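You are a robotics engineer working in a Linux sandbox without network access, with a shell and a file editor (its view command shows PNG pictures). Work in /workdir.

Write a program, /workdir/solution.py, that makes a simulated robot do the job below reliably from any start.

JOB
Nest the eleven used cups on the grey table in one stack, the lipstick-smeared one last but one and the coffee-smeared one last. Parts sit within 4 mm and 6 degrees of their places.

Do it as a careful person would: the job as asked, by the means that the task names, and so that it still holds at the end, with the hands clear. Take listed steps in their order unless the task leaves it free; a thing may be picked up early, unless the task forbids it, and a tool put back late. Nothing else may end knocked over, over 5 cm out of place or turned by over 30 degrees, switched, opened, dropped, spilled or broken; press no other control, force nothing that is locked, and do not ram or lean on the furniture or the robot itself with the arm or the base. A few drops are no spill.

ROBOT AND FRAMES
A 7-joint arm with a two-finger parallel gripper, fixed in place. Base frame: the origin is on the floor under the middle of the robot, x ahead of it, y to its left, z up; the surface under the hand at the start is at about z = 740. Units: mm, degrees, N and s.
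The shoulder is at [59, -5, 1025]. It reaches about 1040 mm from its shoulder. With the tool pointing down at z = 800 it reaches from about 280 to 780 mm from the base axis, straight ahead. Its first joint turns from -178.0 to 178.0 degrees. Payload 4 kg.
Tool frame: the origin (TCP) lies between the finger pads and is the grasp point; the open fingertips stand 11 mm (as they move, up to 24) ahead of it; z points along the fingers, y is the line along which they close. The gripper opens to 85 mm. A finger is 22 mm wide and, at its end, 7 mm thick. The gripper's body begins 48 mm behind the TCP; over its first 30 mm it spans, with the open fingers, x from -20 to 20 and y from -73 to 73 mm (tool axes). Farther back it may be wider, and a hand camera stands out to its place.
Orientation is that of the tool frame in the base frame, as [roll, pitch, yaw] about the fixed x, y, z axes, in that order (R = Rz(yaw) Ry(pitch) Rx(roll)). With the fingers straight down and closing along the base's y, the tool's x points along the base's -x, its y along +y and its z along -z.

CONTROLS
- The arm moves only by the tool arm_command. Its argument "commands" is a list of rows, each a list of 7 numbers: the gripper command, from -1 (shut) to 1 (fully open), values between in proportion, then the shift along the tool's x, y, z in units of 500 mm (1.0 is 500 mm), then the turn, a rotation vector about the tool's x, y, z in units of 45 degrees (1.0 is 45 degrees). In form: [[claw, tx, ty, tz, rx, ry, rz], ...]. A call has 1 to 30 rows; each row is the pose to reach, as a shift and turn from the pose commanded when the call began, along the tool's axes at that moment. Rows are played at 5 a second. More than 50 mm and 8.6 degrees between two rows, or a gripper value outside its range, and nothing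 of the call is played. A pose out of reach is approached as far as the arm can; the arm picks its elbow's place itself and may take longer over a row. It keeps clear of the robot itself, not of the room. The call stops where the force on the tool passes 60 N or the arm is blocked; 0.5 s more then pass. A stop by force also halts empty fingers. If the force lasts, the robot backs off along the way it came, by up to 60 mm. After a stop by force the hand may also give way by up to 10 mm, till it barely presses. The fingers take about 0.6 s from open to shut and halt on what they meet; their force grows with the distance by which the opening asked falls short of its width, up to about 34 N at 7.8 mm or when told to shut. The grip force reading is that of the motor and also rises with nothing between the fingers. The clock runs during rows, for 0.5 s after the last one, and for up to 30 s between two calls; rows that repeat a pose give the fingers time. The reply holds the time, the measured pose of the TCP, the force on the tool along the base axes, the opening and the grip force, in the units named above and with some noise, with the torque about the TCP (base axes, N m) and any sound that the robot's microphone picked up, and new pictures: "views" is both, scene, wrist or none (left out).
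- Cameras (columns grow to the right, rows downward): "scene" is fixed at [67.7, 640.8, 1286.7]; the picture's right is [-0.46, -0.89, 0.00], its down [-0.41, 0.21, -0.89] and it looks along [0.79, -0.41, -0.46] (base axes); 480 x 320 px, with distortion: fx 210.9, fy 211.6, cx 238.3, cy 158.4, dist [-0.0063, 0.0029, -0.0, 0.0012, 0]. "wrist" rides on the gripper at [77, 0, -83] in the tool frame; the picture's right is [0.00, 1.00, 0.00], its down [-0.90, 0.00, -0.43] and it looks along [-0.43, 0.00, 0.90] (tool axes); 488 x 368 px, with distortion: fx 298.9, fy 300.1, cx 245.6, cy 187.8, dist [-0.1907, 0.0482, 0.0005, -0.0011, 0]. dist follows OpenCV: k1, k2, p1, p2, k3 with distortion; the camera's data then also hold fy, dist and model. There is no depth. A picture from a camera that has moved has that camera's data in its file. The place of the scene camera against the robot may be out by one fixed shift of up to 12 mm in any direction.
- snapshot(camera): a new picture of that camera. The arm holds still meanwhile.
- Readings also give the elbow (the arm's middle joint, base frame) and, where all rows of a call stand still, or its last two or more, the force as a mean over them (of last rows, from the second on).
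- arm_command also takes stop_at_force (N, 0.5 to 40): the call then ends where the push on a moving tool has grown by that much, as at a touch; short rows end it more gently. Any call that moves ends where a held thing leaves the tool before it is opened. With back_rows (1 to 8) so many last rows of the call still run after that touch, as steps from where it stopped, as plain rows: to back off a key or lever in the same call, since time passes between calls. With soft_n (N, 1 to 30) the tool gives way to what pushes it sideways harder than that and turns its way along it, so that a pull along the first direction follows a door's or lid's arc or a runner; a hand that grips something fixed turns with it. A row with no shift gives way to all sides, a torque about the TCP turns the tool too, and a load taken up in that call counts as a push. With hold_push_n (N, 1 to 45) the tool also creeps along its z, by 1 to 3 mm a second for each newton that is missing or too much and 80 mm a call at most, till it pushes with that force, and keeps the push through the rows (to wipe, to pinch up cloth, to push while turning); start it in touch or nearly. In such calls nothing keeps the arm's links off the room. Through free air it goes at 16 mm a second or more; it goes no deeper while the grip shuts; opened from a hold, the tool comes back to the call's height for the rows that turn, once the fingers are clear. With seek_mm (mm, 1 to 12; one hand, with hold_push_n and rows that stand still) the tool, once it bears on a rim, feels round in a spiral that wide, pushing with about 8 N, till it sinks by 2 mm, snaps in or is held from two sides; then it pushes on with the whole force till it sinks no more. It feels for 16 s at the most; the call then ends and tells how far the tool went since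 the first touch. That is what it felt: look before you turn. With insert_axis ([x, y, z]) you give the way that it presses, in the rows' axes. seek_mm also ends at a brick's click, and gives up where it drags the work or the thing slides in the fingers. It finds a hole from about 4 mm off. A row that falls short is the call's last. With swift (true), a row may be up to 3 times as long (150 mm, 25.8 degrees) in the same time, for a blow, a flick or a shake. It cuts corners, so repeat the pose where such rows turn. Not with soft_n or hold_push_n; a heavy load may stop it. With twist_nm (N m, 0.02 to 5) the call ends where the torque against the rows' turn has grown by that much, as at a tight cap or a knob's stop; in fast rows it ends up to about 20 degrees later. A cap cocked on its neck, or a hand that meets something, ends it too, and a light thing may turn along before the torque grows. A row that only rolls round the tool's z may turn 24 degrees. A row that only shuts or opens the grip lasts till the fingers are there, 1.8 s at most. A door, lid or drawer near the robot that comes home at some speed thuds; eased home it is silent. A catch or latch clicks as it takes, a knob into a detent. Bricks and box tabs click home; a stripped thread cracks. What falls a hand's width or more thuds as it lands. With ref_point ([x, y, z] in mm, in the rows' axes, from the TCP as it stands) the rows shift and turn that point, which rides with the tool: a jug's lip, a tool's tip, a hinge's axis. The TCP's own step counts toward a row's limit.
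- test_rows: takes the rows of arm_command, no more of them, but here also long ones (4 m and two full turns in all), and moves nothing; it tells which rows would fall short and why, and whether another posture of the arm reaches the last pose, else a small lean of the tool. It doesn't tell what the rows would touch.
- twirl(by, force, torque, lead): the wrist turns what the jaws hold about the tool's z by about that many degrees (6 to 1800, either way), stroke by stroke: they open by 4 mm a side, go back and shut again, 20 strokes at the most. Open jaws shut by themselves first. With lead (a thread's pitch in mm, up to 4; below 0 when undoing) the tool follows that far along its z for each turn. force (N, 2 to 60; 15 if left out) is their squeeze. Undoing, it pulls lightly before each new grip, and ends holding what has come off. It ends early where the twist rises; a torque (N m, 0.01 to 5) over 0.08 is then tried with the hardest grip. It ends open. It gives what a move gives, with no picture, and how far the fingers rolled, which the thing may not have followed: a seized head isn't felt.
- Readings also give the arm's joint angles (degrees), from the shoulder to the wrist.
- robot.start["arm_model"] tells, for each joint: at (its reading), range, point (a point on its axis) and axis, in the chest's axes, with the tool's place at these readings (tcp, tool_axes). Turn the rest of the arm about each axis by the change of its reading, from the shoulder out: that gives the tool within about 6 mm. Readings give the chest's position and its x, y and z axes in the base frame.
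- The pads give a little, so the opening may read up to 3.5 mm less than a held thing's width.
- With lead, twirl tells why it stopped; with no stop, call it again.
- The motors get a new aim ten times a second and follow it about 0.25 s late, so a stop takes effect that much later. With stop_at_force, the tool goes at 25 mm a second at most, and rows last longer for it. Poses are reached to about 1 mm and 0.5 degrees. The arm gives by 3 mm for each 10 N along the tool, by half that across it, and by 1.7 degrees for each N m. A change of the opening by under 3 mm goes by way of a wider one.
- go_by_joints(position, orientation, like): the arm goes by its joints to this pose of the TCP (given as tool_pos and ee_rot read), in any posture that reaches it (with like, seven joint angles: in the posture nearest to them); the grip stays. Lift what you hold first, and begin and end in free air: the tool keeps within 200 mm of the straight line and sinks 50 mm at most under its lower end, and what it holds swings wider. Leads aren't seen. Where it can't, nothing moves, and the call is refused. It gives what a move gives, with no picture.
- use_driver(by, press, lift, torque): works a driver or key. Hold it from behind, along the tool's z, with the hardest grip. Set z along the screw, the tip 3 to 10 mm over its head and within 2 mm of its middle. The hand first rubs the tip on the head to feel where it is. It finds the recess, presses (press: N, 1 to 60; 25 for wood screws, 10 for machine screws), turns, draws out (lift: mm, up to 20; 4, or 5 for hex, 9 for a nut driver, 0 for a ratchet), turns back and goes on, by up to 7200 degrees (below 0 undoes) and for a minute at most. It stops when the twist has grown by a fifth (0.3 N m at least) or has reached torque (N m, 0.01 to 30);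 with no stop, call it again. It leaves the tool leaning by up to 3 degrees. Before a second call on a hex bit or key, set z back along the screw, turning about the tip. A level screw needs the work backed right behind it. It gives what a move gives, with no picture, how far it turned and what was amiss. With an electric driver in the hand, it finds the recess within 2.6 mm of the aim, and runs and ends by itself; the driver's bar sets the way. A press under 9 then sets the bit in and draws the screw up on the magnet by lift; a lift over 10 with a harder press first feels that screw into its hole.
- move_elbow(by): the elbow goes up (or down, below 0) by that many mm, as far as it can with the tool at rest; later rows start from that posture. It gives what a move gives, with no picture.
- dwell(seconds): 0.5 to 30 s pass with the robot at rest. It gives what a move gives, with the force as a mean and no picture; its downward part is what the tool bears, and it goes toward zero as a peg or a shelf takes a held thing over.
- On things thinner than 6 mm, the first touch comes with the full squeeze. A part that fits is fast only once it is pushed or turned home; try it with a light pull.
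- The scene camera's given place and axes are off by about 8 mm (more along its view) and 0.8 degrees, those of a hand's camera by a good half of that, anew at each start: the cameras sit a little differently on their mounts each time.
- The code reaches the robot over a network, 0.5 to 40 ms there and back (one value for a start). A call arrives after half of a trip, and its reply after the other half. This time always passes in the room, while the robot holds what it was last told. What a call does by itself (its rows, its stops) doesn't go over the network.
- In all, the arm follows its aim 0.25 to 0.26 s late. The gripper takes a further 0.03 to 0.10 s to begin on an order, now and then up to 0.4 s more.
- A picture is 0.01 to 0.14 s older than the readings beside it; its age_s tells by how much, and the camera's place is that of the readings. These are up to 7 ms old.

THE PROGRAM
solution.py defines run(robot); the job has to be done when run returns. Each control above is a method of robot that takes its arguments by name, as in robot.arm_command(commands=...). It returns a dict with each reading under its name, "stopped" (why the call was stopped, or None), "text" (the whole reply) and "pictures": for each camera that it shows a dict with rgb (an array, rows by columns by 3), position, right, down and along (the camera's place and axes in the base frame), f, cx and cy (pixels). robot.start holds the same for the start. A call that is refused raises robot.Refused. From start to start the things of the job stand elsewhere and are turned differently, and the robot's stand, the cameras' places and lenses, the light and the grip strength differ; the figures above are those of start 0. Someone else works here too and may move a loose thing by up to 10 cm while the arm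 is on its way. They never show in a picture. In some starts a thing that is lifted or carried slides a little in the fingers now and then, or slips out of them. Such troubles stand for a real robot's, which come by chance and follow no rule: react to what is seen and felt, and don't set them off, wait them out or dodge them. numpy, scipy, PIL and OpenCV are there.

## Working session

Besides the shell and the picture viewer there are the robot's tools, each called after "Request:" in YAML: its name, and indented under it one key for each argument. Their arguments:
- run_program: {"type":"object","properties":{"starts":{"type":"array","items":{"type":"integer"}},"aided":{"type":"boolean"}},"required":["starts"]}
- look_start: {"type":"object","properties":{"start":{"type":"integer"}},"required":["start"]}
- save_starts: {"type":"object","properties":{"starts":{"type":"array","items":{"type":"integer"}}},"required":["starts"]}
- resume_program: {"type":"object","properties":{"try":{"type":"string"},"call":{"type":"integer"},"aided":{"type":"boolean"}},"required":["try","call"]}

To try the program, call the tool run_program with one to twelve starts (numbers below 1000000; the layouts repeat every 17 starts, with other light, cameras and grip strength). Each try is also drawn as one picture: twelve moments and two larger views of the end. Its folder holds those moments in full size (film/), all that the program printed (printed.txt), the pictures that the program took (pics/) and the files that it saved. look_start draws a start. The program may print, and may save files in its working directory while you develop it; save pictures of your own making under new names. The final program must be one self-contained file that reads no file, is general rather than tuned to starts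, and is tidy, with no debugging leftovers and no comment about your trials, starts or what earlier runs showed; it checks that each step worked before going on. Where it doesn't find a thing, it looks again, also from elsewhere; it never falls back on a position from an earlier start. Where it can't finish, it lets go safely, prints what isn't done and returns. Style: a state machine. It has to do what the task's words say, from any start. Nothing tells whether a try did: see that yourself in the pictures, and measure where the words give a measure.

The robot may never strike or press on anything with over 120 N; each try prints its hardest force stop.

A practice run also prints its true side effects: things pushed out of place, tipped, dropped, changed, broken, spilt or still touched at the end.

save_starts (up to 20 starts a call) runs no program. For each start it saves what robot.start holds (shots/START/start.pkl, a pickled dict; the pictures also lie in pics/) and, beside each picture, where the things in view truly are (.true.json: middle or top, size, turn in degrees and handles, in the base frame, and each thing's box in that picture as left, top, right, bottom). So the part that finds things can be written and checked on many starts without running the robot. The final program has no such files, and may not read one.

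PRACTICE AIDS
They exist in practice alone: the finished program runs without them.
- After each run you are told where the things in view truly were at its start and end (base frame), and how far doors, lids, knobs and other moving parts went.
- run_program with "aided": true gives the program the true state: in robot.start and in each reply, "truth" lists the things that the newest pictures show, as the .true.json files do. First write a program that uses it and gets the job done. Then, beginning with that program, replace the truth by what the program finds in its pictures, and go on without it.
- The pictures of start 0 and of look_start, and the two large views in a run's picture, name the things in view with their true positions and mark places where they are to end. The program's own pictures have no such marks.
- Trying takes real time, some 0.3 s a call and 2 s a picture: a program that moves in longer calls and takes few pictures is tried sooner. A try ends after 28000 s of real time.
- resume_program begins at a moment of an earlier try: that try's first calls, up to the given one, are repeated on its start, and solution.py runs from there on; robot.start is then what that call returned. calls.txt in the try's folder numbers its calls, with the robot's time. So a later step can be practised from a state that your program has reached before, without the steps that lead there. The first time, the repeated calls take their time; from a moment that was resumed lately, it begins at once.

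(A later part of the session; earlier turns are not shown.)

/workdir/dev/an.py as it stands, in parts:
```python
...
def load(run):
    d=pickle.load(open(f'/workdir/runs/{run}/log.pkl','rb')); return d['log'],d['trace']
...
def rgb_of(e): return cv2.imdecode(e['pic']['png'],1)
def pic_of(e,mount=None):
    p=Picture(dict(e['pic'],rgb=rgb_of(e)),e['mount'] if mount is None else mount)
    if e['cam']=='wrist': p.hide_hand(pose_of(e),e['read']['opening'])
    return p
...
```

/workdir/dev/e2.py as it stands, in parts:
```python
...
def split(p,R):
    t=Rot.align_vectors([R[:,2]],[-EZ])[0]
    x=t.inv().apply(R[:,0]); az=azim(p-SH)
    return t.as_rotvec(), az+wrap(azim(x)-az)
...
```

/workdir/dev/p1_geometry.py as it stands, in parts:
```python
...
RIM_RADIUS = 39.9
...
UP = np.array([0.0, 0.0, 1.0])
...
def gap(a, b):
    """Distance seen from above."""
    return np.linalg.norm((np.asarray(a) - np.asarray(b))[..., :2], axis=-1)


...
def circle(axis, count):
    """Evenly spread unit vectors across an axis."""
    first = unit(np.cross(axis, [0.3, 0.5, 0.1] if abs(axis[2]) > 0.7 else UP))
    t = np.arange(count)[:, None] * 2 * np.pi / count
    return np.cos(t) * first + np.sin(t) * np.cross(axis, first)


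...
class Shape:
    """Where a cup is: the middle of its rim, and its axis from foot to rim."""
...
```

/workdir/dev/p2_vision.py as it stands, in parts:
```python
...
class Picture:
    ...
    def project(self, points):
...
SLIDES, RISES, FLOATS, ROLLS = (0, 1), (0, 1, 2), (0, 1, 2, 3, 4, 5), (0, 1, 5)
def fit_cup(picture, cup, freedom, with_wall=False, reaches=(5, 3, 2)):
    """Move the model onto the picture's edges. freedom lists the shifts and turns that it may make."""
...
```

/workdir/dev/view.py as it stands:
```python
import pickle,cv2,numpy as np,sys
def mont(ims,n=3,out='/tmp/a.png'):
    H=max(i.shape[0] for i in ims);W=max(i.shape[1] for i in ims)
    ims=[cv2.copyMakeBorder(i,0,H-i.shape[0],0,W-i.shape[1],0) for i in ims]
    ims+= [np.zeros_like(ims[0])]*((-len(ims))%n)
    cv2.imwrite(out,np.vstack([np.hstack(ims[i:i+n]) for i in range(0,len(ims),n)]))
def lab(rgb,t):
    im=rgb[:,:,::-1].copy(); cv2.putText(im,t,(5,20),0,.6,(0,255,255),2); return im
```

Request:
run_program:
  starts: [17,18,19,20,21,22,23,24,25,26,27,28]
  aided: true

```text
start 17: the program ran to its end; ended at 340 s after 193 calls; force stops 0; side effects: none; picture: runs/009_start17/film.png
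truly, at the start (base frame, mm): white-banded paper cup middle [432.0, 286.0, 794.0], turned 51.0 degrees; white-banded paper cup middle [395.0, 175.0, 794.0], turned -136.0 degrees; white-banded paper cup middle [758.0, -79.0, 794.0], turned 96.0 degrees; white-banded paper cup middle [513.0, 110.0, 794.0], turned 180.0 degrees; white-banded paper cup middle [476.0, 436.0, 794.0], turned -139.0 degrees; white-banded paper cup middle [604.0, 19.0, 794.0], turned -87.0 degrees; white-banded paper cup middle [714.0, 54.0, 794.0], turned -41.0 degrees; white-banded paper cup middle [362.0, 385.0, 794.0], turned 36.0 degrees; white-banded paper cup middle [598.0, 541.0, 794.0], turned 148.0 degrees; lipstick-smeared banded cup middle [626.0, 135.0, 794.0], turned -15.0 degrees; coffee-smeared banded cup middle [537.0, 223.0, 794.0], turned -15.0 degrees; square post middle [718.0, 180.0, 815.0], turned 135.0 degrees; menu sign middle [653.0, 245.0, 776.0], turned 135.0 degrees
truly, at the end (base frame, mm): white-banded paper cup middle [431.0, 286.0, 794.0], turned 52.0 degrees; white-banded paper cup middle [431.0, 286.0, 801.0], turned -44.0 degrees; white-banded paper cup middle [432.0, 287.0, 851.0], turned 97.0 degrees; white-banded paper cup middle [432.0, 286.0, 822.0], turned 161.0 degrees; white-banded paper cup middle [432.0, 286.0, 815.0], turned -139.0 degrees; white-banded paper cup middle [432.0, 287.0, 836.0], turned -86.0 degrees; white-banded paper cup middle [432.0, 287.0, 844.0], turned -42.0 degrees; white-banded paper cup middle [431.0, 286.0, 808.0], turned 30.0 degrees; white-banded paper cup middle [432.0, 287.0, 829.0], turned 176.0 degrees; lipstick-smeared banded cup middle [432.0, 287.0, 858.0], turned -12.0 degrees; coffee-smeared banded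 cup middle [432.0, 287.0, 865.0], turned -14.0 degrees
The cups are nested in one stack, the lipstick one last but one and the coffee one last.

start 18: the program crashed; ended at 12 s after 9 calls; force stops 0; side effects: none; picture: runs/009_start18/film.png
truly, at the start (base frame, mm): white-banded paper cup middle [97.0, 438.0, 794.0], turned 90.0 degrees; white-banded paper cup middle [160.0, 341.0, 794.0], turned 135.0 degrees; white-banded paper cup middle [576.0, 328.0, 794.0], turned -170.0 degrees; white-banded paper cup middle [285.0, 341.0, 794.0], turned -135.0 degrees; white-banded paper cup middle [16.0, 545.0, 794.0], turned 167.0 degrees; white-banded paper cup middle [410.0, 341.0, 794.0], turned -45.0 degrees; white-banded paper cup middle [472.0, 438.0, 794.0], turned 0.0 degrees; white-banded paper cup middle [35.0, 341.0, 794.0], turned 45.0 degrees; white-banded paper cup middle [39.0, 676.0, 794.0], turned 88.0 degrees; lipstick-smeared banded cup middle [347.0, 438.0, 794.0], turned 30.0 degrees; coffee-smeared banded cup middle [222.0, 438.0, 794.0], turned 30.0 degrees; menu sign middle [288.0, 535.0, 776.0], turned -180.0 degrees; square post middle [380.0, 535.0, 815.0], turned -180.0 degrees; red dripper lid middle [160.0, 562.0, 757.0], turned -180.0 degrees; parts holder middle [345.0, 535.0, 752.0], turned -180.0 degrees; square post middle [435.0, 535.0, 815.0], turned -180.0 degrees
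truly, at the end (base frame, mm): white-banded paper cup middle [97.0, 438.0, 794.0], turned 90.0 degrees; white-banded paper cup middle [160.0, 341.0, 794.0], turned 135.0 degrees; white-banded paper cup middle [576.0, 328.0, 794.0], turned -170.0 degrees; white-banded paper cup middle [285.0, 341.0, 794.0], turned -135.0 degrees; white-banded paper cup middle [16.0, 545.0, 794.0], turned 167.0 degrees; white-banded paper cup middle [410.0, 341.0, 794.0], turned -45.0 degrees; white-banded paper cup middle [472.0, 438.0, 794.0], turned 0.0 degrees; white-banded paper cup middle [35.0, 341.0, 794.0], turned 45.0 degrees; white-banded paper cup middle [39.0, 676.0, 794.0], turned 88.0 degrees; lipstick-smeared banded cup middle [347.0, 438.0, 794.0], turned 30.0 degrees; coffee-smeared banded cup middle [222.0, 438.0, 794.0], turned 30.0 degrees; red dripper lid middle [160.0, 562.0, 757.0], turned -180.0 degrees; teal dripper lid middle [160.0, 676.0, 757.0], turned -180.0 degrees; menu sign middle [288.0, 535.0, 776.0], turned -180.0 degrees; coffee glass middle [270.0, 625.0, 781.0], turned -180.0 degrees
Traceback (most recent call last):
  File "solution.py", line 1104, in run
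    state=state()
  File "solution.py", line 862, in survey
    self.note_rims(self.look_at(*view))
                   ~~~~~~~~~~~~^^^^^^^
  File "solution.py", line 713, in look_at
    self.travel(pose)
    ~~~~~~~~~~~^^^^^^
  File "solution.py", line 679, in travel
    if abs(self.arm.reading["joint angles"][2]) < 50 and self.arm.move(pose, 180, arc=True, grip=LOOK_OPENING):
                                                         ~~~~~~~~~~~~~^^^^^^^^^^^^^^^^^^^^^^^^^^^^^^^^^^^^^^^^
  File "solution.py", line 537, in move
    self.play([(start.R.T @ (pose.p - start.p), start.R.T @ pose.R) for pose in poses[:26]], **options)
    ~~~~~~~~~^^^^^^^^^^^^^^^^^^^^^^^^^^^^^^^^^^^^^^^^^^^^^^^^^^^^^^^^^^^^^^^^^^^^^^^^^^^^^^^^^^^^^^^^^^
  File "solution.py", line 548, in play
    self.reading = self.robot.arm_command(commands=rows, **options)
                   ~~~~~~~~~~~~~~~~~~~~~~^^^^^^^^^^^^^^^^^^^^^^^^^^
  File "solution.py", line 1087, in call
    rep=getattr(s.r,name)(**kw); s.n+=1
Refused: row 8 steps farther than a row can; nothing moved

start 19: the program crashed; ended at 336 s after 189 calls; force stops 0; side effects: none; picture: runs/009_start19/film.png
truly, at the start (base frame, mm): white-banded paper cup middle [446.0, 258.0, 794.0], turned 40.0 degrees; white-banded paper cup middle [425.0, 128.0, 794.0], turned 90.0 degrees; white-banded paper cup middle [792.0, -120.0, 794.0], turned 119.0 degrees; white-banded paper cup middle [513.0, 39.0, 794.0], turned 180.0 degrees; white-banded paper cup middle [493.0, 363.0, 794.0], turned -128.0 degrees; white-banded paper cup middle [602.0, -49.0, 794.0], turned -90.0 degrees; white-banded paper cup middle [716.0, -12.0, 794.0], turned -44.0 degrees; white-banded paper cup middle [337.0, 216.0, 794.0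], turned 0.0 degrees; white-banded paper cup middle [577.0, 481.0, 794.0], turned 47.0 degrees; lipstick-smeared banded cup middle [626.0, 64.0, 794.0], turned -15.0 degrees; coffee-smeared banded cup middle [530.0, 159.0, 794.0], turned -20.0 degrees; red dripper lid middle [581.0, 284.0, 757.0], turned 135.0 degrees; menu sign middle [653.0, 175.0, 776.0], turned 135.0 degrees; square post middle [718.0, 109.0, 815.0], turned 135.0 degrees; coffee glass middle [704.0, 251.0, 781.0], turned 135.0 degrees; parts holder middle [693.0, 134.0, 752.0], turned 135.0 degrees
truly, at the end (base frame, mm): white-banded paper cup middle [446.0, 257.0, 794.0], turned 40.0 degrees; white-banded paper cup middle [446.0, 257.0, 815.0], turned 87.0 degrees; white-banded paper cup middle [674.0, -49.0, 774.0], turned 64.0 degrees; white-banded paper cup middle [446.0, 257.0, 822.0], turned -178.0 degrees; white-banded paper cup middle [446.0, 257.0, 801.0], turned -126.0 degrees; white-banded paper cup middle [446.0, 257.0, 837.0], turned -99.0 degrees; white-banded paper cup middle [446.0, 257.0, 844.0], turned -45.0 degrees; white-banded paper cup middle [446.0, 257.0, 808.0], turned -4.0 degrees; white-banded paper cup middle [446.0, 257.0, 830.0], turned 52.0 degrees; lipstick-smeared banded cup middle [626.0, 64.0, 794.0], turned -15.0 degrees; coffee-smeared banded cup middle [530.0, 159.0, 794.0], turned -20.0 degrees
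The cup is not between the fingers.
The cup slipped out of the fingers.
The cup slipped out of the fingers.
Traceback (most recent call last):
  File "solution.py", line 1104, in run
    state=state()
  File "solution.py", line 892, in search
    self.note_rims(self.look_at(*self.views.pop(0)))
                   ~~~~~~~~~~~~^^^^^^^^^^^^^^^^^^^^
  File "solution.py", line 713, in look_at
    self.travel(pose)
    ~~~~~~~~~~~^^^^^^
  File "solution.py", line 679, in travel
    if abs(self.arm.reading["joint angles"][2]) < 50 and self.arm.move(pose, 180, arc=True, grip=LOOK_OPENING):
                                                         ~~~~~~~~~~~~~^^^^^^^^^^^^^^^^^^^^^^^^^^^^^^^^^^^^^^^^
  File "solution.py", line 537, in move
    self.play([(start.R.T @ (pose.p - start.p), start.R.T @ pose.R) for pose in poses[:26]], **options)
    ~~~~~~~~~^^^^^^^^^^^^^^^^^^^^^^^^^^^^^^^^^^^^^^^^^^^^^^^^^^^^^^^^^^^^^^^^^^^^^^^^^^^^^^^^^^^^^^^^^^
  File "solution.py", line 548, in play
    self.reading = self.robot.arm_command(commands=rows, **options)
                   ~~~~~~~~~~~~~~~~~~~~~~^^^^^^^^^^^^^^^^^^^^^^^^^^
  File "solution.py", line 1087, in call
    rep=getattr(s.r,name)(**kw); s.n+=1
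Refused: row 16 steps farther than a row can; nothing moved

start 20: the program ran to its end; ended at 366 s after 202 calls; force stops 0; side effects: none; picture: runs/009_start20/film.png
truly, at the start (base frame, mm): white-banded paper cup middle [414.0, 276.0, 794.0], turned 45.0 degrees; white-banded paper cup middle [390.0, 163.0, 794.0], turned 90.0 degrees; white-banded paper cup middle [704.0, -127.0, 794.0], turned -109.0 degrees; white-banded paper cup middle [478.0, 75.0, 794.0], turned 180.0 degrees; white-banded paper cup middle [445.0, 422.0, 794.0], turned -138.0 degrees; white-banded paper cup middle [566.0, -14.0, 794.0], turned -90.0 degrees; white-banded paper cup middle [679.0, 11.0, 794.0], turned -45.0 degrees; white-banded paper cup middle [301.0, 252.0, 794.0], turned 0.0 degrees; white-banded paper cup middle [568.0, 504.0, 794.0], turned 28.0 degrees; lipstick-smeared banded cup middle [590.0, 100.0, 794.0], turned -15.0 degrees; coffee-smeared banded cup middle [502.0, 188.0, 794.0], turned -15.0 degrees
truly, at the end (base frame, mm): white-banded paper cup middle [413.0, 276.0, 794.0], turned 44.0 degrees; white-banded paper cup middle [413.0, 276.0, 801.0], turned 145.0 degrees; white-banded paper cup middle [414.0, 276.0, 851.0], turned -110.0 degrees; white-banded paper cup middle [413.0, 276.0, 822.0], turned -177.0 degrees; white-banded paper cup middle [413.0, 276.0, 815.0], turned -138.0 degrees; white-banded paper cup middle [413.0, 276.0, 836.0], turned -89.0 degrees; white-banded paper cup middle [414.0, 276.0, 844.0], turned -44.0 degrees; white-banded paper cup middle [413.0, 276.0, 808.0], turned -15.0 degrees; white-banded paper cup middle [413.0, 276.0, 829.0], turned 30.0 degrees; lipstick-smeared banded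 cup middle [414.0, 276.0, 858.0], turned -20.0 degrees; coffee-smeared banded cup middle [413.0, 276.0, 865.0], turned -19.0 degrees; square post middle [721.0, 106.0, 815.0], turned 135.0 degrees; square post middle [682.0, 145.0, 815.0], turned 135.0 degrees
The cup is not between the fingers.
The cups are nested in one stack, the lipstick one last but one and the coffee one last.

start 21: the program ran to its end; ended at 357 s after 195 calls; force stops 0; side effects: none; picture: runs/009_start21/film.png
truly, at the start (base frame, mm): white-banded paper cup middle [443.0, 186.0, 794.0], turned 55.0 degrees; white-banded paper cup middle [425.0, 57.0, 794.0], turned 90.0 degrees; white-banded paper cup middle [708.0, -239.0, 794.0], turned 134.0 degrees; white-banded paper cup middle [513.0, -31.0, 794.0], turned 180.0 degrees; white-banded paper cup middle [486.0, 312.0, 794.0], turned -133.0 degrees; white-banded paper cup middle [602.0, -120.0, 794.0], turned -90.0 degrees; white-banded paper cup middle [714.0, -95.0, 794.0], turned -45.0 degrees; white-banded paper cup middle [337.0, 146.0, 794.0], turned 0.0 degrees; white-banded paper cup middle [603.0, 408.0, 794.0], turned 24.0 degrees; lipstick-smeared banded cup middle [626.0, -6.0, 794.0], turned -15.0 degrees; coffee-smeared banded cup middle [531.0, 92.0, 794.0], turned -30.0 degrees; square post middle [718.0, 39.0, 815.0], turned 135.0 degrees; menu sign middle [653.0, 104.0, 776.0], turned 135.0 degrees; square post middle [757.0, 0.0, 815.0], turned 135.0 degrees; parts holder middle [693.0, 63.0, 752.0], turned 135.0 degrees; red dripper lid middle [581.0, 213.0, 757.0], turned 135.0 degrees
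truly, at the end (base frame, mm): white-banded paper cup middle [443.0, 186.0, 794.0], turned 55.0 degrees; white-banded paper cup middle [443.0, 186.0, 808.0], turned 147.0 degrees; white-banded paper cup middle [443.0, 186.0, 851.0], turned 137.0 degrees; white-banded paper cup middle [443.0, 186.0, 822.0], turned -177.0 degrees; white-banded paper cup middle [443.0, 186.0, 815.0], turned -128.0 degrees; white-banded paper cup middle [442.0, 186.0, 836.0], turned -89.0 degrees; white-banded paper cup middle [442.0, 186.0, 844.0], turned -44.0 degrees; white-banded paper cup middle [443.0, 186.0, 801.0], turned 11.0 degrees; white-banded paper cup middle [442.0, 186.0, 829.0], turned 16.0 degrees; lipstick-smeared banded cup middle [443.0, 186.0, 858.0], turned -13.0 degrees; coffee-smeared banded cup middle [442.0, 186.0, 865.0], turned -28.0 degrees
The cups are nested in one stack, the lipstick one last but one and the coffee one last.

start 22: the program ran to its end; ended at 346 s after 198 calls; force stops 0; side effects: none; picture: runs/009_start22/film.png
truly, at the start (base frame, mm): white-banded paper cup middle [448.0, 16.0, 794.0], turned -5.0 degrees; white-banded paper cup middle [341.0, -60.0, 794.0], turned 45.0 degrees; white-banded paper cup middle [332.0, -452.0, 794.0], turned 79.0 degrees; white-banded paper cup middle [341.0, -185.0, 794.0], turned 135.0 degrees; white-banded paper cup middle [550.0, 65.0, 794.0], turned -180.0 degrees; white-banded paper cup middle [318.0, -305.0, 794.0], turned -92.0 degrees; white-banded paper cup middle [438.0, -372.0, 794.0], turned -90.0 degrees; white-banded paper cup middle [341.0, 65.0, 794.0], turned -45.0 degrees; white-banded paper cup middle [680.0, 55.0, 794.0], turned -168.0 degrees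; lipstick-smeared banded cup middle [433.0, -246.0, 794.0], turned -73.0 degrees; coffee-smeared banded cup middle [444.0, -101.0, 794.0], turned -81.0 degrees; red dripper lid middle [562.0, -60.0, 757.0], turned 90.0 degrees; teal dripper lid middle [676.0, -60.0, 757.0], turned 90.0 degrees; menu sign middle [535.0, -188.0, 776.0], turned 90.0 degrees; coffee glass middle [625.0, -170.0, 781.0], turned 90.0 degrees; coffee glass middle [715.0, -170.0, 781.0], turned 90.0 degrees
truly, at the end (base frame, mm): white-banded paper cup middle [449.0, 14.0, 794.0], turned -4.0 degrees; white-banded paper cup middle [448.0, 14.0, 815.0], turned 43.0 degrees; white-banded paper cup middle [448.0, 14.0, 851.0], turned 83.0 degrees; white-banded paper cup middle [448.0, 14.0, 822.0], turned 136.0 degrees; white-banded paper cup middle [449.0, 14.0, 801.0], turned 177.0 degrees; white-banded paper cup middle [448.0, 15.0, 836.0], turned -95.0 degrees; white-banded paper cup middle [448.0, 14.0, 844.0], turned -80.0 degrees; white-banded paper cup middle [449.0, 14.0, 808.0], turned -47.0 degrees; white-banded paper cup middle [448.0, 14.0, 829.0], turned 178.0 degrees; lipstick-smeared banded cup middle [448.0, 14.0, 858.0], turned -67.0 degrees; coffee-smeared banded cup middle [448.0, 14.0, 865.0], turned -82.0 degrees; square post middle [535.0, -335.0, 815.0], turned 90.0 degrees; square post middle [535.0, -280.0, 815.0], turned 90.0 degrees
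The cups are nested in one stack, the lipstick one last but one and the coffee one last.

start 23: the program ran to its end; ended at 382 s after 205 calls; force stops 0; side effects: none; picture: runs/009_start23/film.png
truly, at the start (base frame, mm): white-banded paper cup middle [450.0, -39.0, 794.0], turned 2.0 degrees; white-banded paper cup middle [341.0, -110.0, 794.0], turned 45.0 degrees; white-banded paper cup middle [334.0, -501.0, 794.0], turned 95.0 degrees; white-banded paper cup middle [341.0, -235.0, 794.0], turned 135.0 degrees; white-banded paper cup middle [558.0, 29.0, 794.0], turned 178.0 degrees; white-banded paper cup middle [339.0, -369.0, 794.0], turned -135.0 degrees; white-banded paper cup middle [438.0, -422.0, 794.0], turned -90.0 degrees; white-banded paper cup middle [341.0, 15.0, 794.0], turned -45.0 degrees; white-banded paper cup middle [694.0, 22.0, 794.0], turned 14.0 degrees; lipstick-smeared banded cup middle [438.0, -297.0, 794.0], turned -60.0 degrees; coffee-smeared banded cup middle [440.0, -167.0, 794.0], turned -67.0 degrees; square post middle [535.0, -330.0, 815.0], turned 90.0 degrees; square post middle [535.0, -385.0, 815.0], turned 90.0 degrees; menu sign middle [535.0, -238.0, 776.0], turned 90.0 degrees; parts holder middle [535.0, -295.0, 752.0], turned 90.0 degrees; coffee glass middle [625.0, -220.0, 781.0], turned 90.0 degrees
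truly, at the end (base frame, mm): white-banded paper cup middle [450.0, -39.0, 794.0], turned 1.0 degrees; white-banded paper cup middle [450.0, -39.0, 815.0], turned 45.0 degrees; white-banded paper cup middle [450.0, -39.0, 851.0], turned 97.0 degrees; white-banded paper cup middle [450.0, -39.0, 822.0], turned 136.0 degrees; white-banded paper cup middle [450.0, -39.0, 808.0], turned 158.0 degrees; white-banded paper cup middle [450.0, -39.0, 836.0], turned -135.0 degrees; white-banded paper cup middle [450.0, -39.0, 844.0], turned -90.0 degrees; white-banded paper cup middle [450.0, -39.0, 801.0], turned -33.0 degrees; white-banded paper cup middle [450.0, -39.0, 829.0], turned -14.0 degrees; lipstick-smeared banded cup middle [450.0, -39.0, 858.0], turned -52.0 degrees; coffee-smeared banded cup middle [450.0, -39.0, 865.0], turned -67.0 degrees; square post middle [535.0, -385.0, 815.0], turned 90.0 degrees; square post middle [535.0, -330.0, 815.0], turned 90.0 degrees
The cups are nested in one stack, the lipstick one last but one and the coffee one last.

start 24: the program ran to its end; ended at 371 s after 216 calls; force stops 0; side effects: none; picture: runs/009_start24/film.png
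truly, at the start (base frame, mm): white-banded paper cup middle [378.0, 312.0, 794.0], turned 45.0 degrees; white-banded paper cup middle [354.0, 199.0, 794.0], turned 90.0 degrees; white-banded paper cup middle [667.0, -80.0, 794.0], turned 140.0 degrees; white-banded paper cup middle [443.0, 110.0, 794.0], turned -180.0 degrees; white-banded paper cup middle [392.0, 446.0, 794.0], turned -54.0 degrees; white-banded paper cup middle [531.0, 22.0, 794.0], turned -90.0 degrees; white-banded paper cup middle [643.0, 47.0, 794.0], turned -45.0 degrees; white-banded paper cup middle [266.0, 287.0, 794.0], turned 0.0 degrees; white-banded paper cup middle [484.0, 510.0, 794.0], turned 40.0 degrees; lipstick-smeared banded cup middle [555.0, 135.0, 794.0], turned -15.0 degrees; coffee-smeared banded cup middle [467.0, 223.0, 794.0], turned -15.0 degrees; square post middle [647.0, 180.0, 815.0], turned 135.0 degrees; square post middle [686.0, 141.0, 815.0], turned 135.0 degrees; menu sign middle [582.0, 245.0, 776.0], turned 135.0 degrees; parts holder middle [622.0, 205.0, 752.0], turned 135.0 degrees; coffee glass middle [633.0, 322.0, 781.0], turned 135.0 degrees
truly, at the end (base frame, mm): white-banded paper cup middle [379.0, 311.0, 794.0], turned 42.0 degrees; white-banded paper cup middle [379.0, 311.0, 801.0], turned 87.0 degrees; white-banded paper cup middle [379.0, 311.0, 851.0], turned 173.0 degrees; white-banded paper cup middle [379.0, 311.0, 822.0], turned 179.0 degrees; white-banded paper cup middle [379.0, 311.0, 815.0], turned -64.0 degrees; white-banded paper cup middle [379.0, 311.0, 836.0], turned -89.0 degrees; white-banded paper cup middle [379.0, 311.0, 844.0], turned -44.0 degrees; white-banded paper cup middle [379.0, 311.0, 808.0], turned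 56.0 degrees; white-banded paper cup middle [379.0, 311.0, 829.0], turned 17.0 degrees; lipstick-smeared banded cup middle [379.0, 311.0, 858.0], turned -17.0 degrees; coffee-smeared banded cup middle [379.0, 311.0, 865.0], turned -17.0 degrees; square post middle [686.0, 141.0, 815.0], turned 135.0 degrees; square post middle [647.0, 180.0, 815.0], turned 135.0 degrees
The cup slipped out of the fingers.
The cup slipped out of the fingers.
The cups are nested in one stack, the lipstick one last but one and the coffee one last.

start 25: the program ran to its end; ended at 346 s after 198 calls; force stops 0; side effects: none; picture: runs/009_start25/film.png
truly, at the start (base frame, mm): white-banded paper cup middle [488.0, 353.0, 794.0], turned 41.0 degrees; white-banded paper cup middle [460.0, 234.0, 794.0], turned 90.0 degrees; white-banded paper cup middle [734.0, -66.0, 794.0], turned 147.0 degrees; white-banded paper cup middle [549.0, 146.0, 794.0], turned -180.0 degrees; white-banded paper cup middle [505.0, 484.0, 794.0], turned -132.0 degrees; white-banded paper cup middle [637.0, 57.0, 794.0], turned -90.0 degrees; white-banded paper cup middle [750.0, 82.0, 794.0], turned -45.0 degrees; white-banded paper cup middle [372.0, 322.0, 794.0], turned 0.0 degrees; white-banded paper cup middle [645.0, 580.0, 794.0], turned -112.0 degrees; lipstick-smeared banded cup middle [661.0, 170.0, 794.0], turned -15.0 degrees; coffee-smeared banded cup middle [573.0, 259.0, 794.0], turned -15.0 degrees
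truly, at the end (base frame, mm): white-banded paper cup middle [490.0, 352.0, 794.0], turned 41.0 degrees; white-banded paper cup middle [490.0, 353.0, 808.0], turned 142.0 degrees; white-banded paper cup middle [490.0, 353.0, 851.0], turned 151.0 degrees; white-banded paper cup middle [490.0, 353.0, 822.0], turned -179.0 degrees; white-banded paper cup middle [490.0, 353.0, 815.0], turned -149.0 degrees; white-banded paper cup middle [490.0, 352.0, 836.0], turned -89.0 degrees; white-banded paper cup middle [490.0, 353.0, 844.0], turned -44.0 degrees; white-banded paper cup middle [490.0, 352.0, 801.0], turned 21.0 degrees; white-banded paper cup middle [490.0, 352.0, 829.0], turned -104.0 degrees; lipstick-smeared banded cup middle [489.0, 353.0, 858.0], turned -14.0 degrees; coffee-smeared banded cup middle [490.0, 353.0, 865.0], turned -20.0 degrees
The cups are nested in one stack, the lipstick one last but one and the coffee one last.

start 26: the program ran to its end; ended at 333 s after 193 calls; force stops 0; side effects: none; picture: runs/009_start26/film.png
truly, at the start (base frame, mm): white-banded paper cup middle [436.0, 259.0, 794.0], turned 44.0 degrees; white-banded paper cup middle [425.0, 128.0, 794.0], turned 90.0 degrees; white-banded paper cup middle [702.0, -174.0, 794.0], turned -19.0 degrees; white-banded paper cup middle [513.0, 40.0, 794.0], turned -180.0 degrees; white-banded paper cup middle [477.0, 389.0, 794.0], turned -140.0 degrees; white-banded paper cup middle [602.0, -49.0, 794.0], turned -90.0 degrees; white-banded paper cup middle [728.0, -29.0, 794.0], turned -42.0 degrees; white-banded paper cup middle [332.0, 217.0, 794.0], turned -2.0 degrees; white-banded paper cup middle [607.0, 465.0, 794.0], turned 47.0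 degrees; lipstick-smeared banded cup middle [626.0, 64.0, 794.0], turned -15.0 degrees; coffee-smeared banded cup middle [537.0, 153.0, 794.0], turned -15.0 degrees; square post middle [718.0, 110.0, 815.0], turned 135.0 degrees; menu sign middle [653.0, 175.0, 776.0], turned 135.0 degrees; square post middle [757.0, 71.0, 815.0], turned 135.0 degrees; parts holder middle [693.0, 134.0, 752.0], turned 135.0 degrees
truly, at the end (base frame, mm): white-banded paper cup middle [436.0, 259.0, 794.0], turned 44.0 degrees; white-banded paper cup middle [436.0, 260.0, 808.0], turned 149.0 degrees; white-banded paper cup middle [436.0, 260.0, 851.0], turned -18.0 degrees; white-banded paper cup middle [436.0, 260.0, 822.0], turned -179.0 degrees; white-banded paper cup middle [436.0, 260.0, 815.0], turned -139.0 degrees; white-banded paper cup middle [436.0, 260.0, 836.0], turned -88.0 degrees; white-banded paper cup middle [436.0, 260.0, 844.0], turned -41.0 degrees; white-banded paper cup middle [436.0, 260.0, 801.0], turned -1.0 degrees; white-banded paper cup middle [436.0, 260.0, 829.0], turned 51.0 degrees; lipstick-smeared banded cup middle [436.0, 260.0, 858.0], turned -17.0 degrees; coffee-smeared banded cup middle [436.0, 260.0, 865.0], turned -15.0 degrees
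The cups are nested in one stack, the lipstick one last but one and the coffee one last.

start 27: the program ran to its end; ended at 257 s after 158 calls; force stops 0; side effects: none; picture: runs/009_start27/film.png
truly, at the start (base frame, mm): white-banded paper cup middle [453.0, 381.0, 794.0], turned 46.0 degrees; white-banded paper cup middle [460.0, 234.0, 794.0], turned 90.0 degrees; white-banded paper cup middle [739.0, -63.0, 794.0], turned 139.0 degrees; white-banded paper cup middle [549.0, 146.0, 794.0], turned 180.0 degrees; white-banded paper cup middle [525.0, 472.0, 794.0], turned -139.0 degrees; white-banded paper cup middle [637.0, 57.0, 794.0], turned -90.0 degrees; white-banded paper cup middle [769.0, 63.0, 794.0], turned -45.0 degrees; white-banded paper cup middle [372.0, 322.0, 794.0], turned 0.0 degrees; white-banded paper cup middle [618.0, 559.0, 794.0], turned 16.0 degrees; lipstick-smeared banded cup middle [661.0, 170.0, 794.0], turned -15.0 degrees; coffee-smeared banded cup middle [541.0, 281.0, 794.0], turned -39.0 degrees; menu sign middle [688.0, 281.0, 776.0], turned 135.0 degrees; red dripper lid middle [617.0, 390.0, 757.0], turned 135.0 degrees; square post middle [753.0, 216.0, 815.0], turned 135.0 degrees; parts holder middle [728.0, 240.0, 752.0], turned 135.0 degrees; square post middle [792.0, 177.0, 815.0], turned 135.0 degrees
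truly, at the end (base frame, mm): white-banded paper cup middle [453.0, 381.0, 794.0], turned 46.0 degrees; white-banded paper cup middle [453.0, 381.0, 816.0], turned 88.0 degrees; white-banded paper cup middle [739.0, -63.0, 794.0], turned 139.0 degrees; white-banded paper cup middle [549.0, 146.0, 794.0], turned 180.0 degrees; white-banded paper cup middle [453.0, 381.0, 808.0], turned -141.0 degrees; white-banded paper cup middle [637.0, 57.0, 794.0], turned -90.0 degrees; white-banded paper cup middle [769.0, 63.0, 794.0], turned -45.0 degrees; white-banded paper cup middle [453.0, 381.0, 801.0], turned 49.0 degrees; white-banded paper cup middle [618.0, 559.0, 794.0], turned 16.0 degrees; lipstick-smeared banded cup middle [661.0, 170.0, 794.0], turned -15.0 degrees; coffee-smeared banded cup middle [541.0, 281.0, 794.0], turned -39.0 degrees
The cup is not where it was.
The cup is not where it was.
The cup is not where it was.
The cup is not where it was.
The cup is not where it was.
The cup is not where it was.
The cup is not where it was.
The cup is not where it was.
The cup is not where it was.
The cup is not where it was.
The cup is not where it was.
The cup is not where it was.
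Not done: 4 of the 11 cups are in the stack. The cup is not where it was.

start 28: the program ran to its end; ended at 345 s after 193 calls; force stops 0; side effects: none; picture: runs/009_start28/film.png
truly, at the start (base frame, mm): white-banded paper cup middle [415.0, 208.0, 794.0], turned 42.0 degrees; white-banded paper cup middle [390.0, 93.0, 794.0], turned 90.0 degrees; white-banded paper cup middle [759.0, -154.0, 794.0], turned 111.0 degrees; white-banded paper cup middle [478.0, 4.0, 794.0], turned -180.0 degrees; white-banded paper cup middle [457.0, 325.0, 794.0], turned -130.0 degrees; white-banded paper cup middle [549.0, -106.0, 794.0], turned -31.0 degrees; white-banded paper cup middle [678.0, -58.0, 794.0], turned -43.0 degrees; white-banded paper cup middle [301.0, 181.0, 794.0], turned 0.0 degrees; white-banded paper cup middle [525.0, 417.0, 794.0], turned 28.0 degrees; lipstick-smeared banded cup middle [590.0, 29.0, 794.0], turned -15.0 degrees; coffee-smeared banded cup middle [502.0, 117.0, 794.0], turned -15.0 degrees; square post middle [682.0, 74.0, 815.0], turned 135.0 degrees; square post middle [721.0, 35.0, 815.0], turned 135.0 degrees; menu sign middle [617.0, 139.0, 776.0], turned 135.0 degrees; parts holder middle [658.0, 99.0, 752.0], turned 135.0 degrees; coffee glass middle [668.0, 216.0, 781.0], turned 135.0 degrees
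truly, at the end (base frame, mm): white-banded paper cup middle [416.0, 209.0, 794.0], turned 43.0 degrees; white-banded paper cup middle [416.0, 209.0, 808.0], turned 138.0 degrees; white-banded paper cup middle [416.0, 210.0, 851.0], turned 107.0 degrees; white-banded paper cup middle [416.0, 209.0, 822.0], turned -130.0 degrees; white-banded paper cup middle [416.0, 209.0, 815.0], turned -130.0 degrees; white-banded paper cup middle [416.0, 209.0, 836.0], turned -30.0 degrees; white-banded paper cup middle [416.0, 209.0, 844.0], turned -43.0 degrees; white-banded paper cup middle [416.0, 209.0, 801.0], turned 3.0 degrees; white-banded paper cup middle [416.0, 209.0, 829.0], turned 23.0 degrees; lipstick-smeared banded cup middle [415.0, 210.0, 858.0], turned -15.0 degrees; coffee-smeared banded cup middle [415.0, 210.0, 865.0], turned -20.0 degrees; square post middle [682.0, 74.0, 815.0], turned 135.0 degrees; square post middle [721.0, 35.0, 815.0], turned 135.0 degrees; menu sign middle [617.0, 139.0, 776.0], turned 135.0 degrees
The cups are nested in one stack, the lipstick one last but one and the coffee one last.
```

```bash
cd /workdir/dev && python3 an.py 009 | cut -c1-700; python3 - <<'E'
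from an import *
ims=[]
log,tr=load('009_start27')
for n,st,piles,held,g in tr:
    if st=='approach' and n>70:
        es=[e for e in log if e['n']>n and 'pic' in e][:1]
        for e in es:
            p=pic_of(e); im=lab(rgb_of(e),f"{e['n']} {e['state']}")
            t=[x for x in piles if gap(x[0],[618,559,0])<30][0]
            for q in p.project(t[0]+RIM_RADIUS*circle(UP,60)): cv2.circle(im,tuple(np.int32(q)),1,(0,255,0),-1)
            print(t[0],fit_cup(p,Shape(t[0],UP),SLIDES),e['read']['tool_pos'],e['read']['ee_rot'])
            ims.append(im)
        if len(ims)>=2: break
for run in('009_start19','009_start24'):
  log,tr=load(run)
  for n,st,piles,held,g in tr:
    if st=='unsure':
        print(run,n,g)
        for e in log:
            if n-2<=e['n']<=n+4:
                r=e['read']; print('  ',e['n'],e['call'],e['state'],r['clock'],r['tool_pos'],r['opening'],r['stopped'] if e['call']!='snapshot' else '', [(t['centre'],t['tilt']) for t in e['truth'] or [] if 'cup' in t['name'] and gap(t['centre'],r['tool_pos'])<170] if 'pic' in e else '')
        e=[e for e in log if e['n']>n and 'pic' in e][0]; ims.append(lab(rgb_of(e),f"{run} {e['n']} {e['state']}"))
mont(ims)
E
```

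```text
009_start17 mount [ 3.4 -1.6 -7.1 -0.5 -0.1 -0.1] [] []
009_start18 mount [0. 0. 0. 0. 0. 0.] [] []
009_start19 mount [  1.7   6.3 -12.4   0.2   0.2  -0.3] ['#2 call65 search', '#8 call156 unsure', '#8 call156 search', '#9 call168 unsure', '#9 call168 search', '#9 call170 search', '#9 call172 search', '#9 call175 search', '#9 call177 search', '#9 call179 search', '#9 call181 search', '#9 call183 search', '#9 call185 search', '#9 call188 search'] [(65, 'pinch', 'in row 4: the force on the tool changed by'), (156, 'lift', 'in row 15: the held thing left the tool; t'), (168, 'carry', 'in row 7: the held thing left the tool; th')]
009_start20 mount [ 1.  -3.9  8.2 -0.6 -0.  -0.2] ['#0 call35 search'] [(35, 'pinch', 'in row 4: the force on the tool changed by')]
009_start21 mount [-1.1  0.4  6.3 -0.2  0.  -0.5] [] []
009_start22 mount [ 0.6  1.  -0.9 -0.   0.3 -0.2] [] []
009_start23 mount [ 2.5 -1.3  1.2  0.   0.1 -0.2] [] []
009_start24 mount [-0.1  1.9 -6.5 -0.3  0.4  0.2] ['#1 call38 unsure', '#1 call38 search', '#2 call48 unsure', '#2 call48 search', '#6 call107 before carry: drim=[ 1. -0. -7.] ang=0 slant=0'] [(38, 'lift', 'in row 12: the held thing left the tool; t'), (48, 'lift', 'in row 11: the held thing left the tool; t')]
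009_start25 mount [ 1.7 -3.6 -5.6 -0.1 -0.3  0.1] ['#5 call104 find_stack'] []
009_start26 mount [ 2.5 -4.6  0.5 -0.3  0.  -0.2] ['#2 call53 before carry: drim=[ 2. -0. 14.] ang=5 slant=0', '#6 call118 before carry: drim=[ 1. -1. -7.] ang=0 slant=0'] []
009_start27 mount [-0.8  0.1  3.3  0.   0.4 -0.2] ['#3 call84 search', '#3 call90 search', '#3 call96 search', '#3 call102 search', '#3 call108 search', '#3 call114 search', '#3 call120 search', '#3 call126 search', '#3 call132 search', '#3 call138 search', '#3 call144 search', '#3 call150 search'] []
009_start28 mount [ 4.9  6.2 -6.9  0.1 -0.2 -0.3] ['#4 call85 before carry: drim=[ 1.  1. 34.] ang=12 slant=0'] []
[618.72296877 558.95444212 847.8       ] Fit(cup=Shape(rim=array([619.01373581, 558.77095096, 847.8       ]), axis=array([0., 0., 1.])), rim_seen=np.int64(26), rim_hits=np.int64(26), wall_seen=np.int64(0), wall_hits=np.int64(0)) [580.0, 553.4, 950.9] [166.8, -23.4, 110.3]
[618.99350269 559.07230707 847.8       ] Fit(cup=Shape(rim=array([618.75923449, 558.96452245, 847.8       ]), axis=array([0., 0., 1.])), rim_seen=np.int64(26), rim_hits=np.int64(26), wall_seen=np.int64(0), wall_hits=np.int64(0)) [582.9, 550.3, 953.3] [166.8, -23.5, 110.2]
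009_start19 156 (array([-0.70710678,  0.70710678,  0.        ]), -1, 0, 30.0)
   154 snapshot pinch 269.5 [764.7, -93.4, 842.8] 24.2  [([792.0, -120.0, 794.0], 0)]
   155 arm_command pinch 270.7 [764.8, -93.4, 843.1] 4.9 None 
   156 arm_command lift 274.2 [731.0, -89.6, 1026.0] 0.1 stopped in row 15: the held thing left the tool; the commanded pose is now the measured one 
   157 arm_command search 276.1 [711.0, -150.0, 1050.0] 23.8 None 
   158 snapshot search 276.1 [711.0, -150.0, 1050.0] 23.8  [([767.0, -110.0, 794.0], 0)]
   159 arm_command inspect 278.6 [718.2, -143.5, 951.3] 23.8 None 
   160 snapshot inspect 278.6 [718.2, -143.5, 951.3] 23.8  [([767.0, -110.0, 794.0], 0)]
009_start19 168 (array([-0.70710678,  0.70710678,  0.        ]), -1, 0, 30.0)
   166 arm_command lift 290.8 [733.6, -80.7, 1025.8] 4.3 None 
   167 snapshot lift 290.8 [733.6, -80.7, 1025.8] 4.3  [([760.0, -108.0, 977.0], 0)]
   168 arm_command carry 292.7 [675.5, -13.2, 1024.5] 0.0 stopped in row 7: the held thing left the tool; the commanded pose is now the measured one 
   169 arm_command search 294.5 [658.2, -80.8, 1050.4] 24.0 None 
   170 snapshot search 294.5 [658.2, -80.8, 1050.4] 24.0  [([674.0, -49.0, 774.0], 82), ([626.0, 64.0, 794.0], 0)]
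   171 arm_command search 297.1 [683.4, -95.4, 1051.1] 24.0 None 
   172 snapshot search 297.1 [683.4, -95.4, 1051.1] 24.0  [([674.0, -49.0, 774.0], 82), ([626.0, 64.0, 794.0], 0)]
009_start24 38 (array([0.5      , 0.8660254, 0.       ]), -1, 0, 30.0)
   36 snapshot pinch 54.7 [286.6, 317.5, 840.9] 23.6  [([378.0, 312.0, 794.0], 0), ([354.0, 199.0, 794.0], 0), ([392.0, 446.0, 794.0], 0), ([266.0, 287.0, 794.0], 0)]
   37 arm_command pinch 55.7 [286.7, 317.5, 841.0] 4.1 None 
   38 arm_command lift 58.5 [286.7, 319.4, 974.8] 0.0 stopped in row 12: the held thing left the tool; the commanded pose is now the measured one 
   39 arm_command search 60.5 [219.3, 323.7, 1051.9] 24.0 None 
   40 snapshot search 60.5 [219.3, 323.7, 1051.9] 24.0  [([379.0, 313.0, 794.0], 0), ([296.0, 341.0, 794.0], 0)]
   41 arm_command inspect 62.9 [248.5, 373.6, 949.9] 24.0 None 
   42 snapshot inspect 62.9 [248.5, 373.6, 949.9] 24.0  [([379.0, 313.0, 794.0], 0), ([392.0, 446.0, 794.0], 0), ([296.0, 341.0, 794.0], 0)]
009_start24 48 (array([-0.25881905, -0.96592583,  0.        ]), 1, 0, 30.0)
   46 snapshot pinch 70.9 [288.7, 304.9, 841.8] 24.0  [([379.0, 313.0, 794.0], 0), ([354.0, 199.0, 794.0], 0), ([296.0, 341.0, 794.0], 0)]
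   47 arm_command pinch 71.9 [288.7, 305.0, 841.8] 4.3 None 
   48 arm_command lift 74.6 [285.9, 304.0, 986.4] 0.0 stopped in row 11: the held thing left the tool; the commanded pose is now the measured one 
   49 arm_command search 76.5 [238.9, 358.3, 1050.9] 24.2 None 
   50 snapshot search 76.5 [238.9, 358.3, 1050.9] 24.2  [([379.0, 313.0, 794.0], 0), ([269.0, 267.0, 794.0], 0)]
   51 arm_command inspect 79.0 [214.6, 292.2, 947.8] 24.2 None 
   52 snapshot inspect 79.0 [214.6, 292.2, 947.8] 24.2  [([379.0, 313.0, 794.0], 0), ([354.0, 199.0, 794.0], 0), ([269.0, 267.0, 794.0], 0)]
```

View /tmp/a.png

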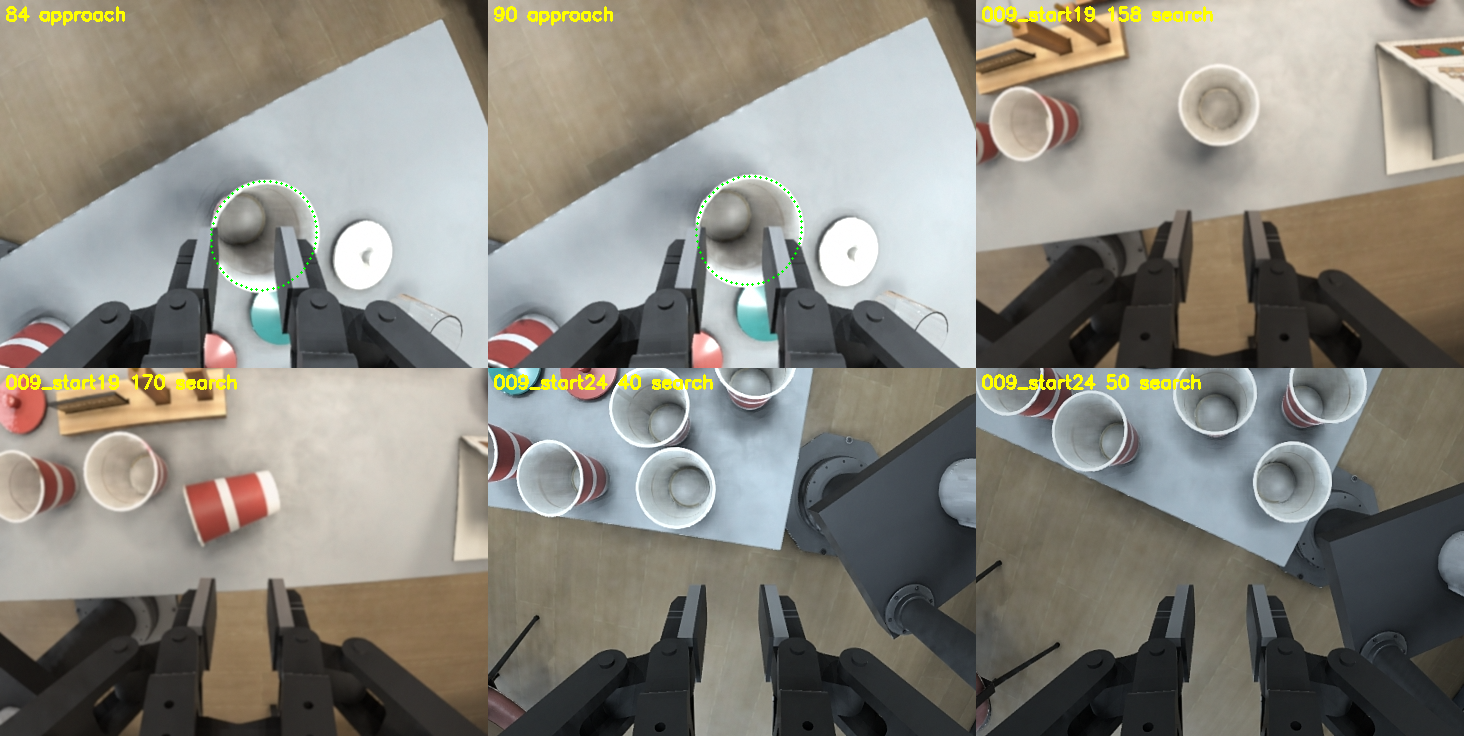

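```bash
cd /workdir/dev && python3 - <<'E'
from an import *
import glob
ims=[]
for run in sorted(glob.glob('/workdir/runs/00[789]*')):
  run=run.split('/')[-1]
  log,tr=load(run)
  for i,(n,st,piles,held,g) in enumerate(tr):
    if st=='search' and tr[i-1][1]=='pinch':
        n0=tr[i-1][0]; print(run,n)
        for e in log:
            if n0<=e['n']<=n+3:
                r=e['read']; print('  ',e['n'],e['call'],e['state'],r['clock'],r['tool_pos'],r['force'],r['stopped'] if e['call']!='snapshot' else '', [(t['centre'],t['tilt']) for t in e['truth'] or [] if 'cup' in t['name'] and gap(t['centre'],r['tool_pos'])<110] if 'pic' in e else '')
E
```

```text
007_start4 120
   118 snapshot approach 204.3 [573.9, -92.0, 954.3] [0.4, -0.8, 0.2]  [([602.0, -120.0, 794.0], 0), ([626.0, -6.0, 794.0], 0)]
   119 arm_command pinch 209.8 [574.0, -93.5, 840.6] [0.5, 0.7, -0.1] None 
   120 snapshot pinch 209.8 [574.0, -93.5, 840.6] [0.5, 0.7, -0.1]  [([634.0, -175.0, 794.0], 0), ([626.0, -6.0, 794.0], 0)]
   121 arm_command search 212.2 [574.9, -93.9, 955.2] [-0.5, 0.6, 0.3] None 
   122 arm_command search 214.3 [562.9, -162.7, 1049.5] [-0.3, 0.1, 0.1] None 
   123 snapshot search 214.3 [562.9, -162.7, 1049.5] [-0.3, 0.1, 0.1]  [([634.0, -175.0, 794.0], 0)]
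007_start6 173
   171 snapshot approach 298.1 [406.2, -276.5, 952.3] [0.4, 0.2, -0.5]  [([438.0, -297.0, 794.0], 0)]
   172 arm_command pinch 303.5 [405.7, -277.8, 843.1] [0.1, -0.3, 0.0] None 
   173 snapshot pinch 303.5 [405.7, -277.8, 843.1] [0.1, -0.3, 0.0]  [([346.0, -300.0, 794.0], 0)]
   174 arm_command search 305.9 [404.2, -278.0, 951.8] [0.8, 0.5, -0.7] None 
   175 arm_command search 307.8 [404.5, -278.4, 1045.1] [0.6, -0.3, 1.0] None 
   176 go_by_joints search 311.1 [343.4, -350.2, 1139.9] [-0.2, -0.3, -0.2] None 
007_start7 84
   82 snapshot approach 131.0 [417.1, 134.7, 952.8] [0.7, 0.2, 1.2]  [([443.0, 110.0, 794.0], 0), ([467.0, 223.0, 794.0], 0)]
   83 arm_command pinch 136.4 [417.5, 140.5, 841.4] [-1.2, 0.6, 0.0] None 
   84 snapshot pinch 136.4 [417.5, 140.5, 841.4] [-1.2, 0.6, 0.0]  [([461.0, 86.0, 794.0], 0), ([467.0, 223.0, 794.0], 0)]
   85 arm_command search 138.8 [417.2, 138.6, 953.0] [0.2, -0.8, 0.4] None 
   86 arm_command search 140.9 [401.0, 70.1, 1051.0] [0.1, -0.7, -0.1] None 
   87 snapshot search 140.9 [401.0, 70.1, 1051.0] [0.1, -0.7, -0.1]  [([461.0, 86.0, 794.0], 0)]
008_start15 52
   50 snapshot approach 77.4 [407.1, 423.4, 952.7] [-0.2, -0.2, -0.1]  [([335.0, 366.0, 794.0], 0), ([396.0, 459.0, 794.0], 0), ([335.0, 366.0, 801.0], 0)]
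   51 arm_command pinch 82.8 [407.0, 420.0, 844.6] [0.0, 0.0, -0.1] None 
   52 snapshot pinch 82.8 [407.0, 420.0, 844.6] [0.0, 0.0, -0.1]  [([335.0, 366.0, 794.0], 0), ([419.0, 524.0, 794.0], 0), ([335.0, 366.0, 801.0], 0)]
   53 arm_command search 85.2 [406.5, 421.2, 952.3] [-0.2, 0.1, -0.1] None 
   54 arm_command search 87.3 [337.6, 451.0, 1049.0] [1.5, 0.0, -0.3] None 
   55 snapshot search 87.3 [337.6, 451.0, 1049.0] [1.5, 0.0, -0.3]  [([335.0, 366.0, 794.0], 0), ([419.0, 524.0, 794.0], 0), ([335.0, 366.0, 801.0], 0)]
009_start19 65
   64 snapshot approach 104.0 [398.0, 155.2, 955.1] [0.2, 0.7, 0.0]  [([425.0, 128.0, 794.0], 0)]
   65 arm_command pinch 108.3 [398.1, 155.2, 868.9] [0.5, -0.3, -0.3] stopped in row 4: the force on the tool changed by as much as was asked; the commanded pose now lies on the row's line, as far along as the tool got 
   66 arm_command search 110.5 [398.3, 155.2, 955.0] [0.4, -0.7, 0.1] None 
   67 arm_command search 112.7 [387.4, 85.9, 1050.7] [-0.4, -0.1, 0.4] None 
   68 snapshot search 112.7 [387.4, 85.9, 1050.7] [-0.4, -0.1, 0.4]  [([395.0, 176.0, 794.0], 0)]
009_start20 35
   34 snapshot approach 61.1 [322.3, 283.9, 954.7] [-0.3, 0.2, 0.3]  [([414.0, 276.0, 794.0], 0), ([301.0, 252.0, 794.0], 0)]
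   35 arm_command pinch 65.6 [319.9, 284.0, 868.9] [0.2, -0.1, -1.2] stopped in row 4: the force on the tool changed by as much as was asked; the commanded pose now lies on the row's line, as far along as the tool got 
   36 arm_command search 67.7 [321.7, 283.9, 952.9] [-0.2, 0.4, -0.4] None 
   37 arm_command search 69.9 [250.5, 279.9, 1048.5] [0.3, -0.7, -0.5] None 
   38 snapshot search 69.9 [250.5, 279.9, 1048.5] [0.3, -0.7, -0.5]  [([271.0, 257.0, 794.0], 0)]
```

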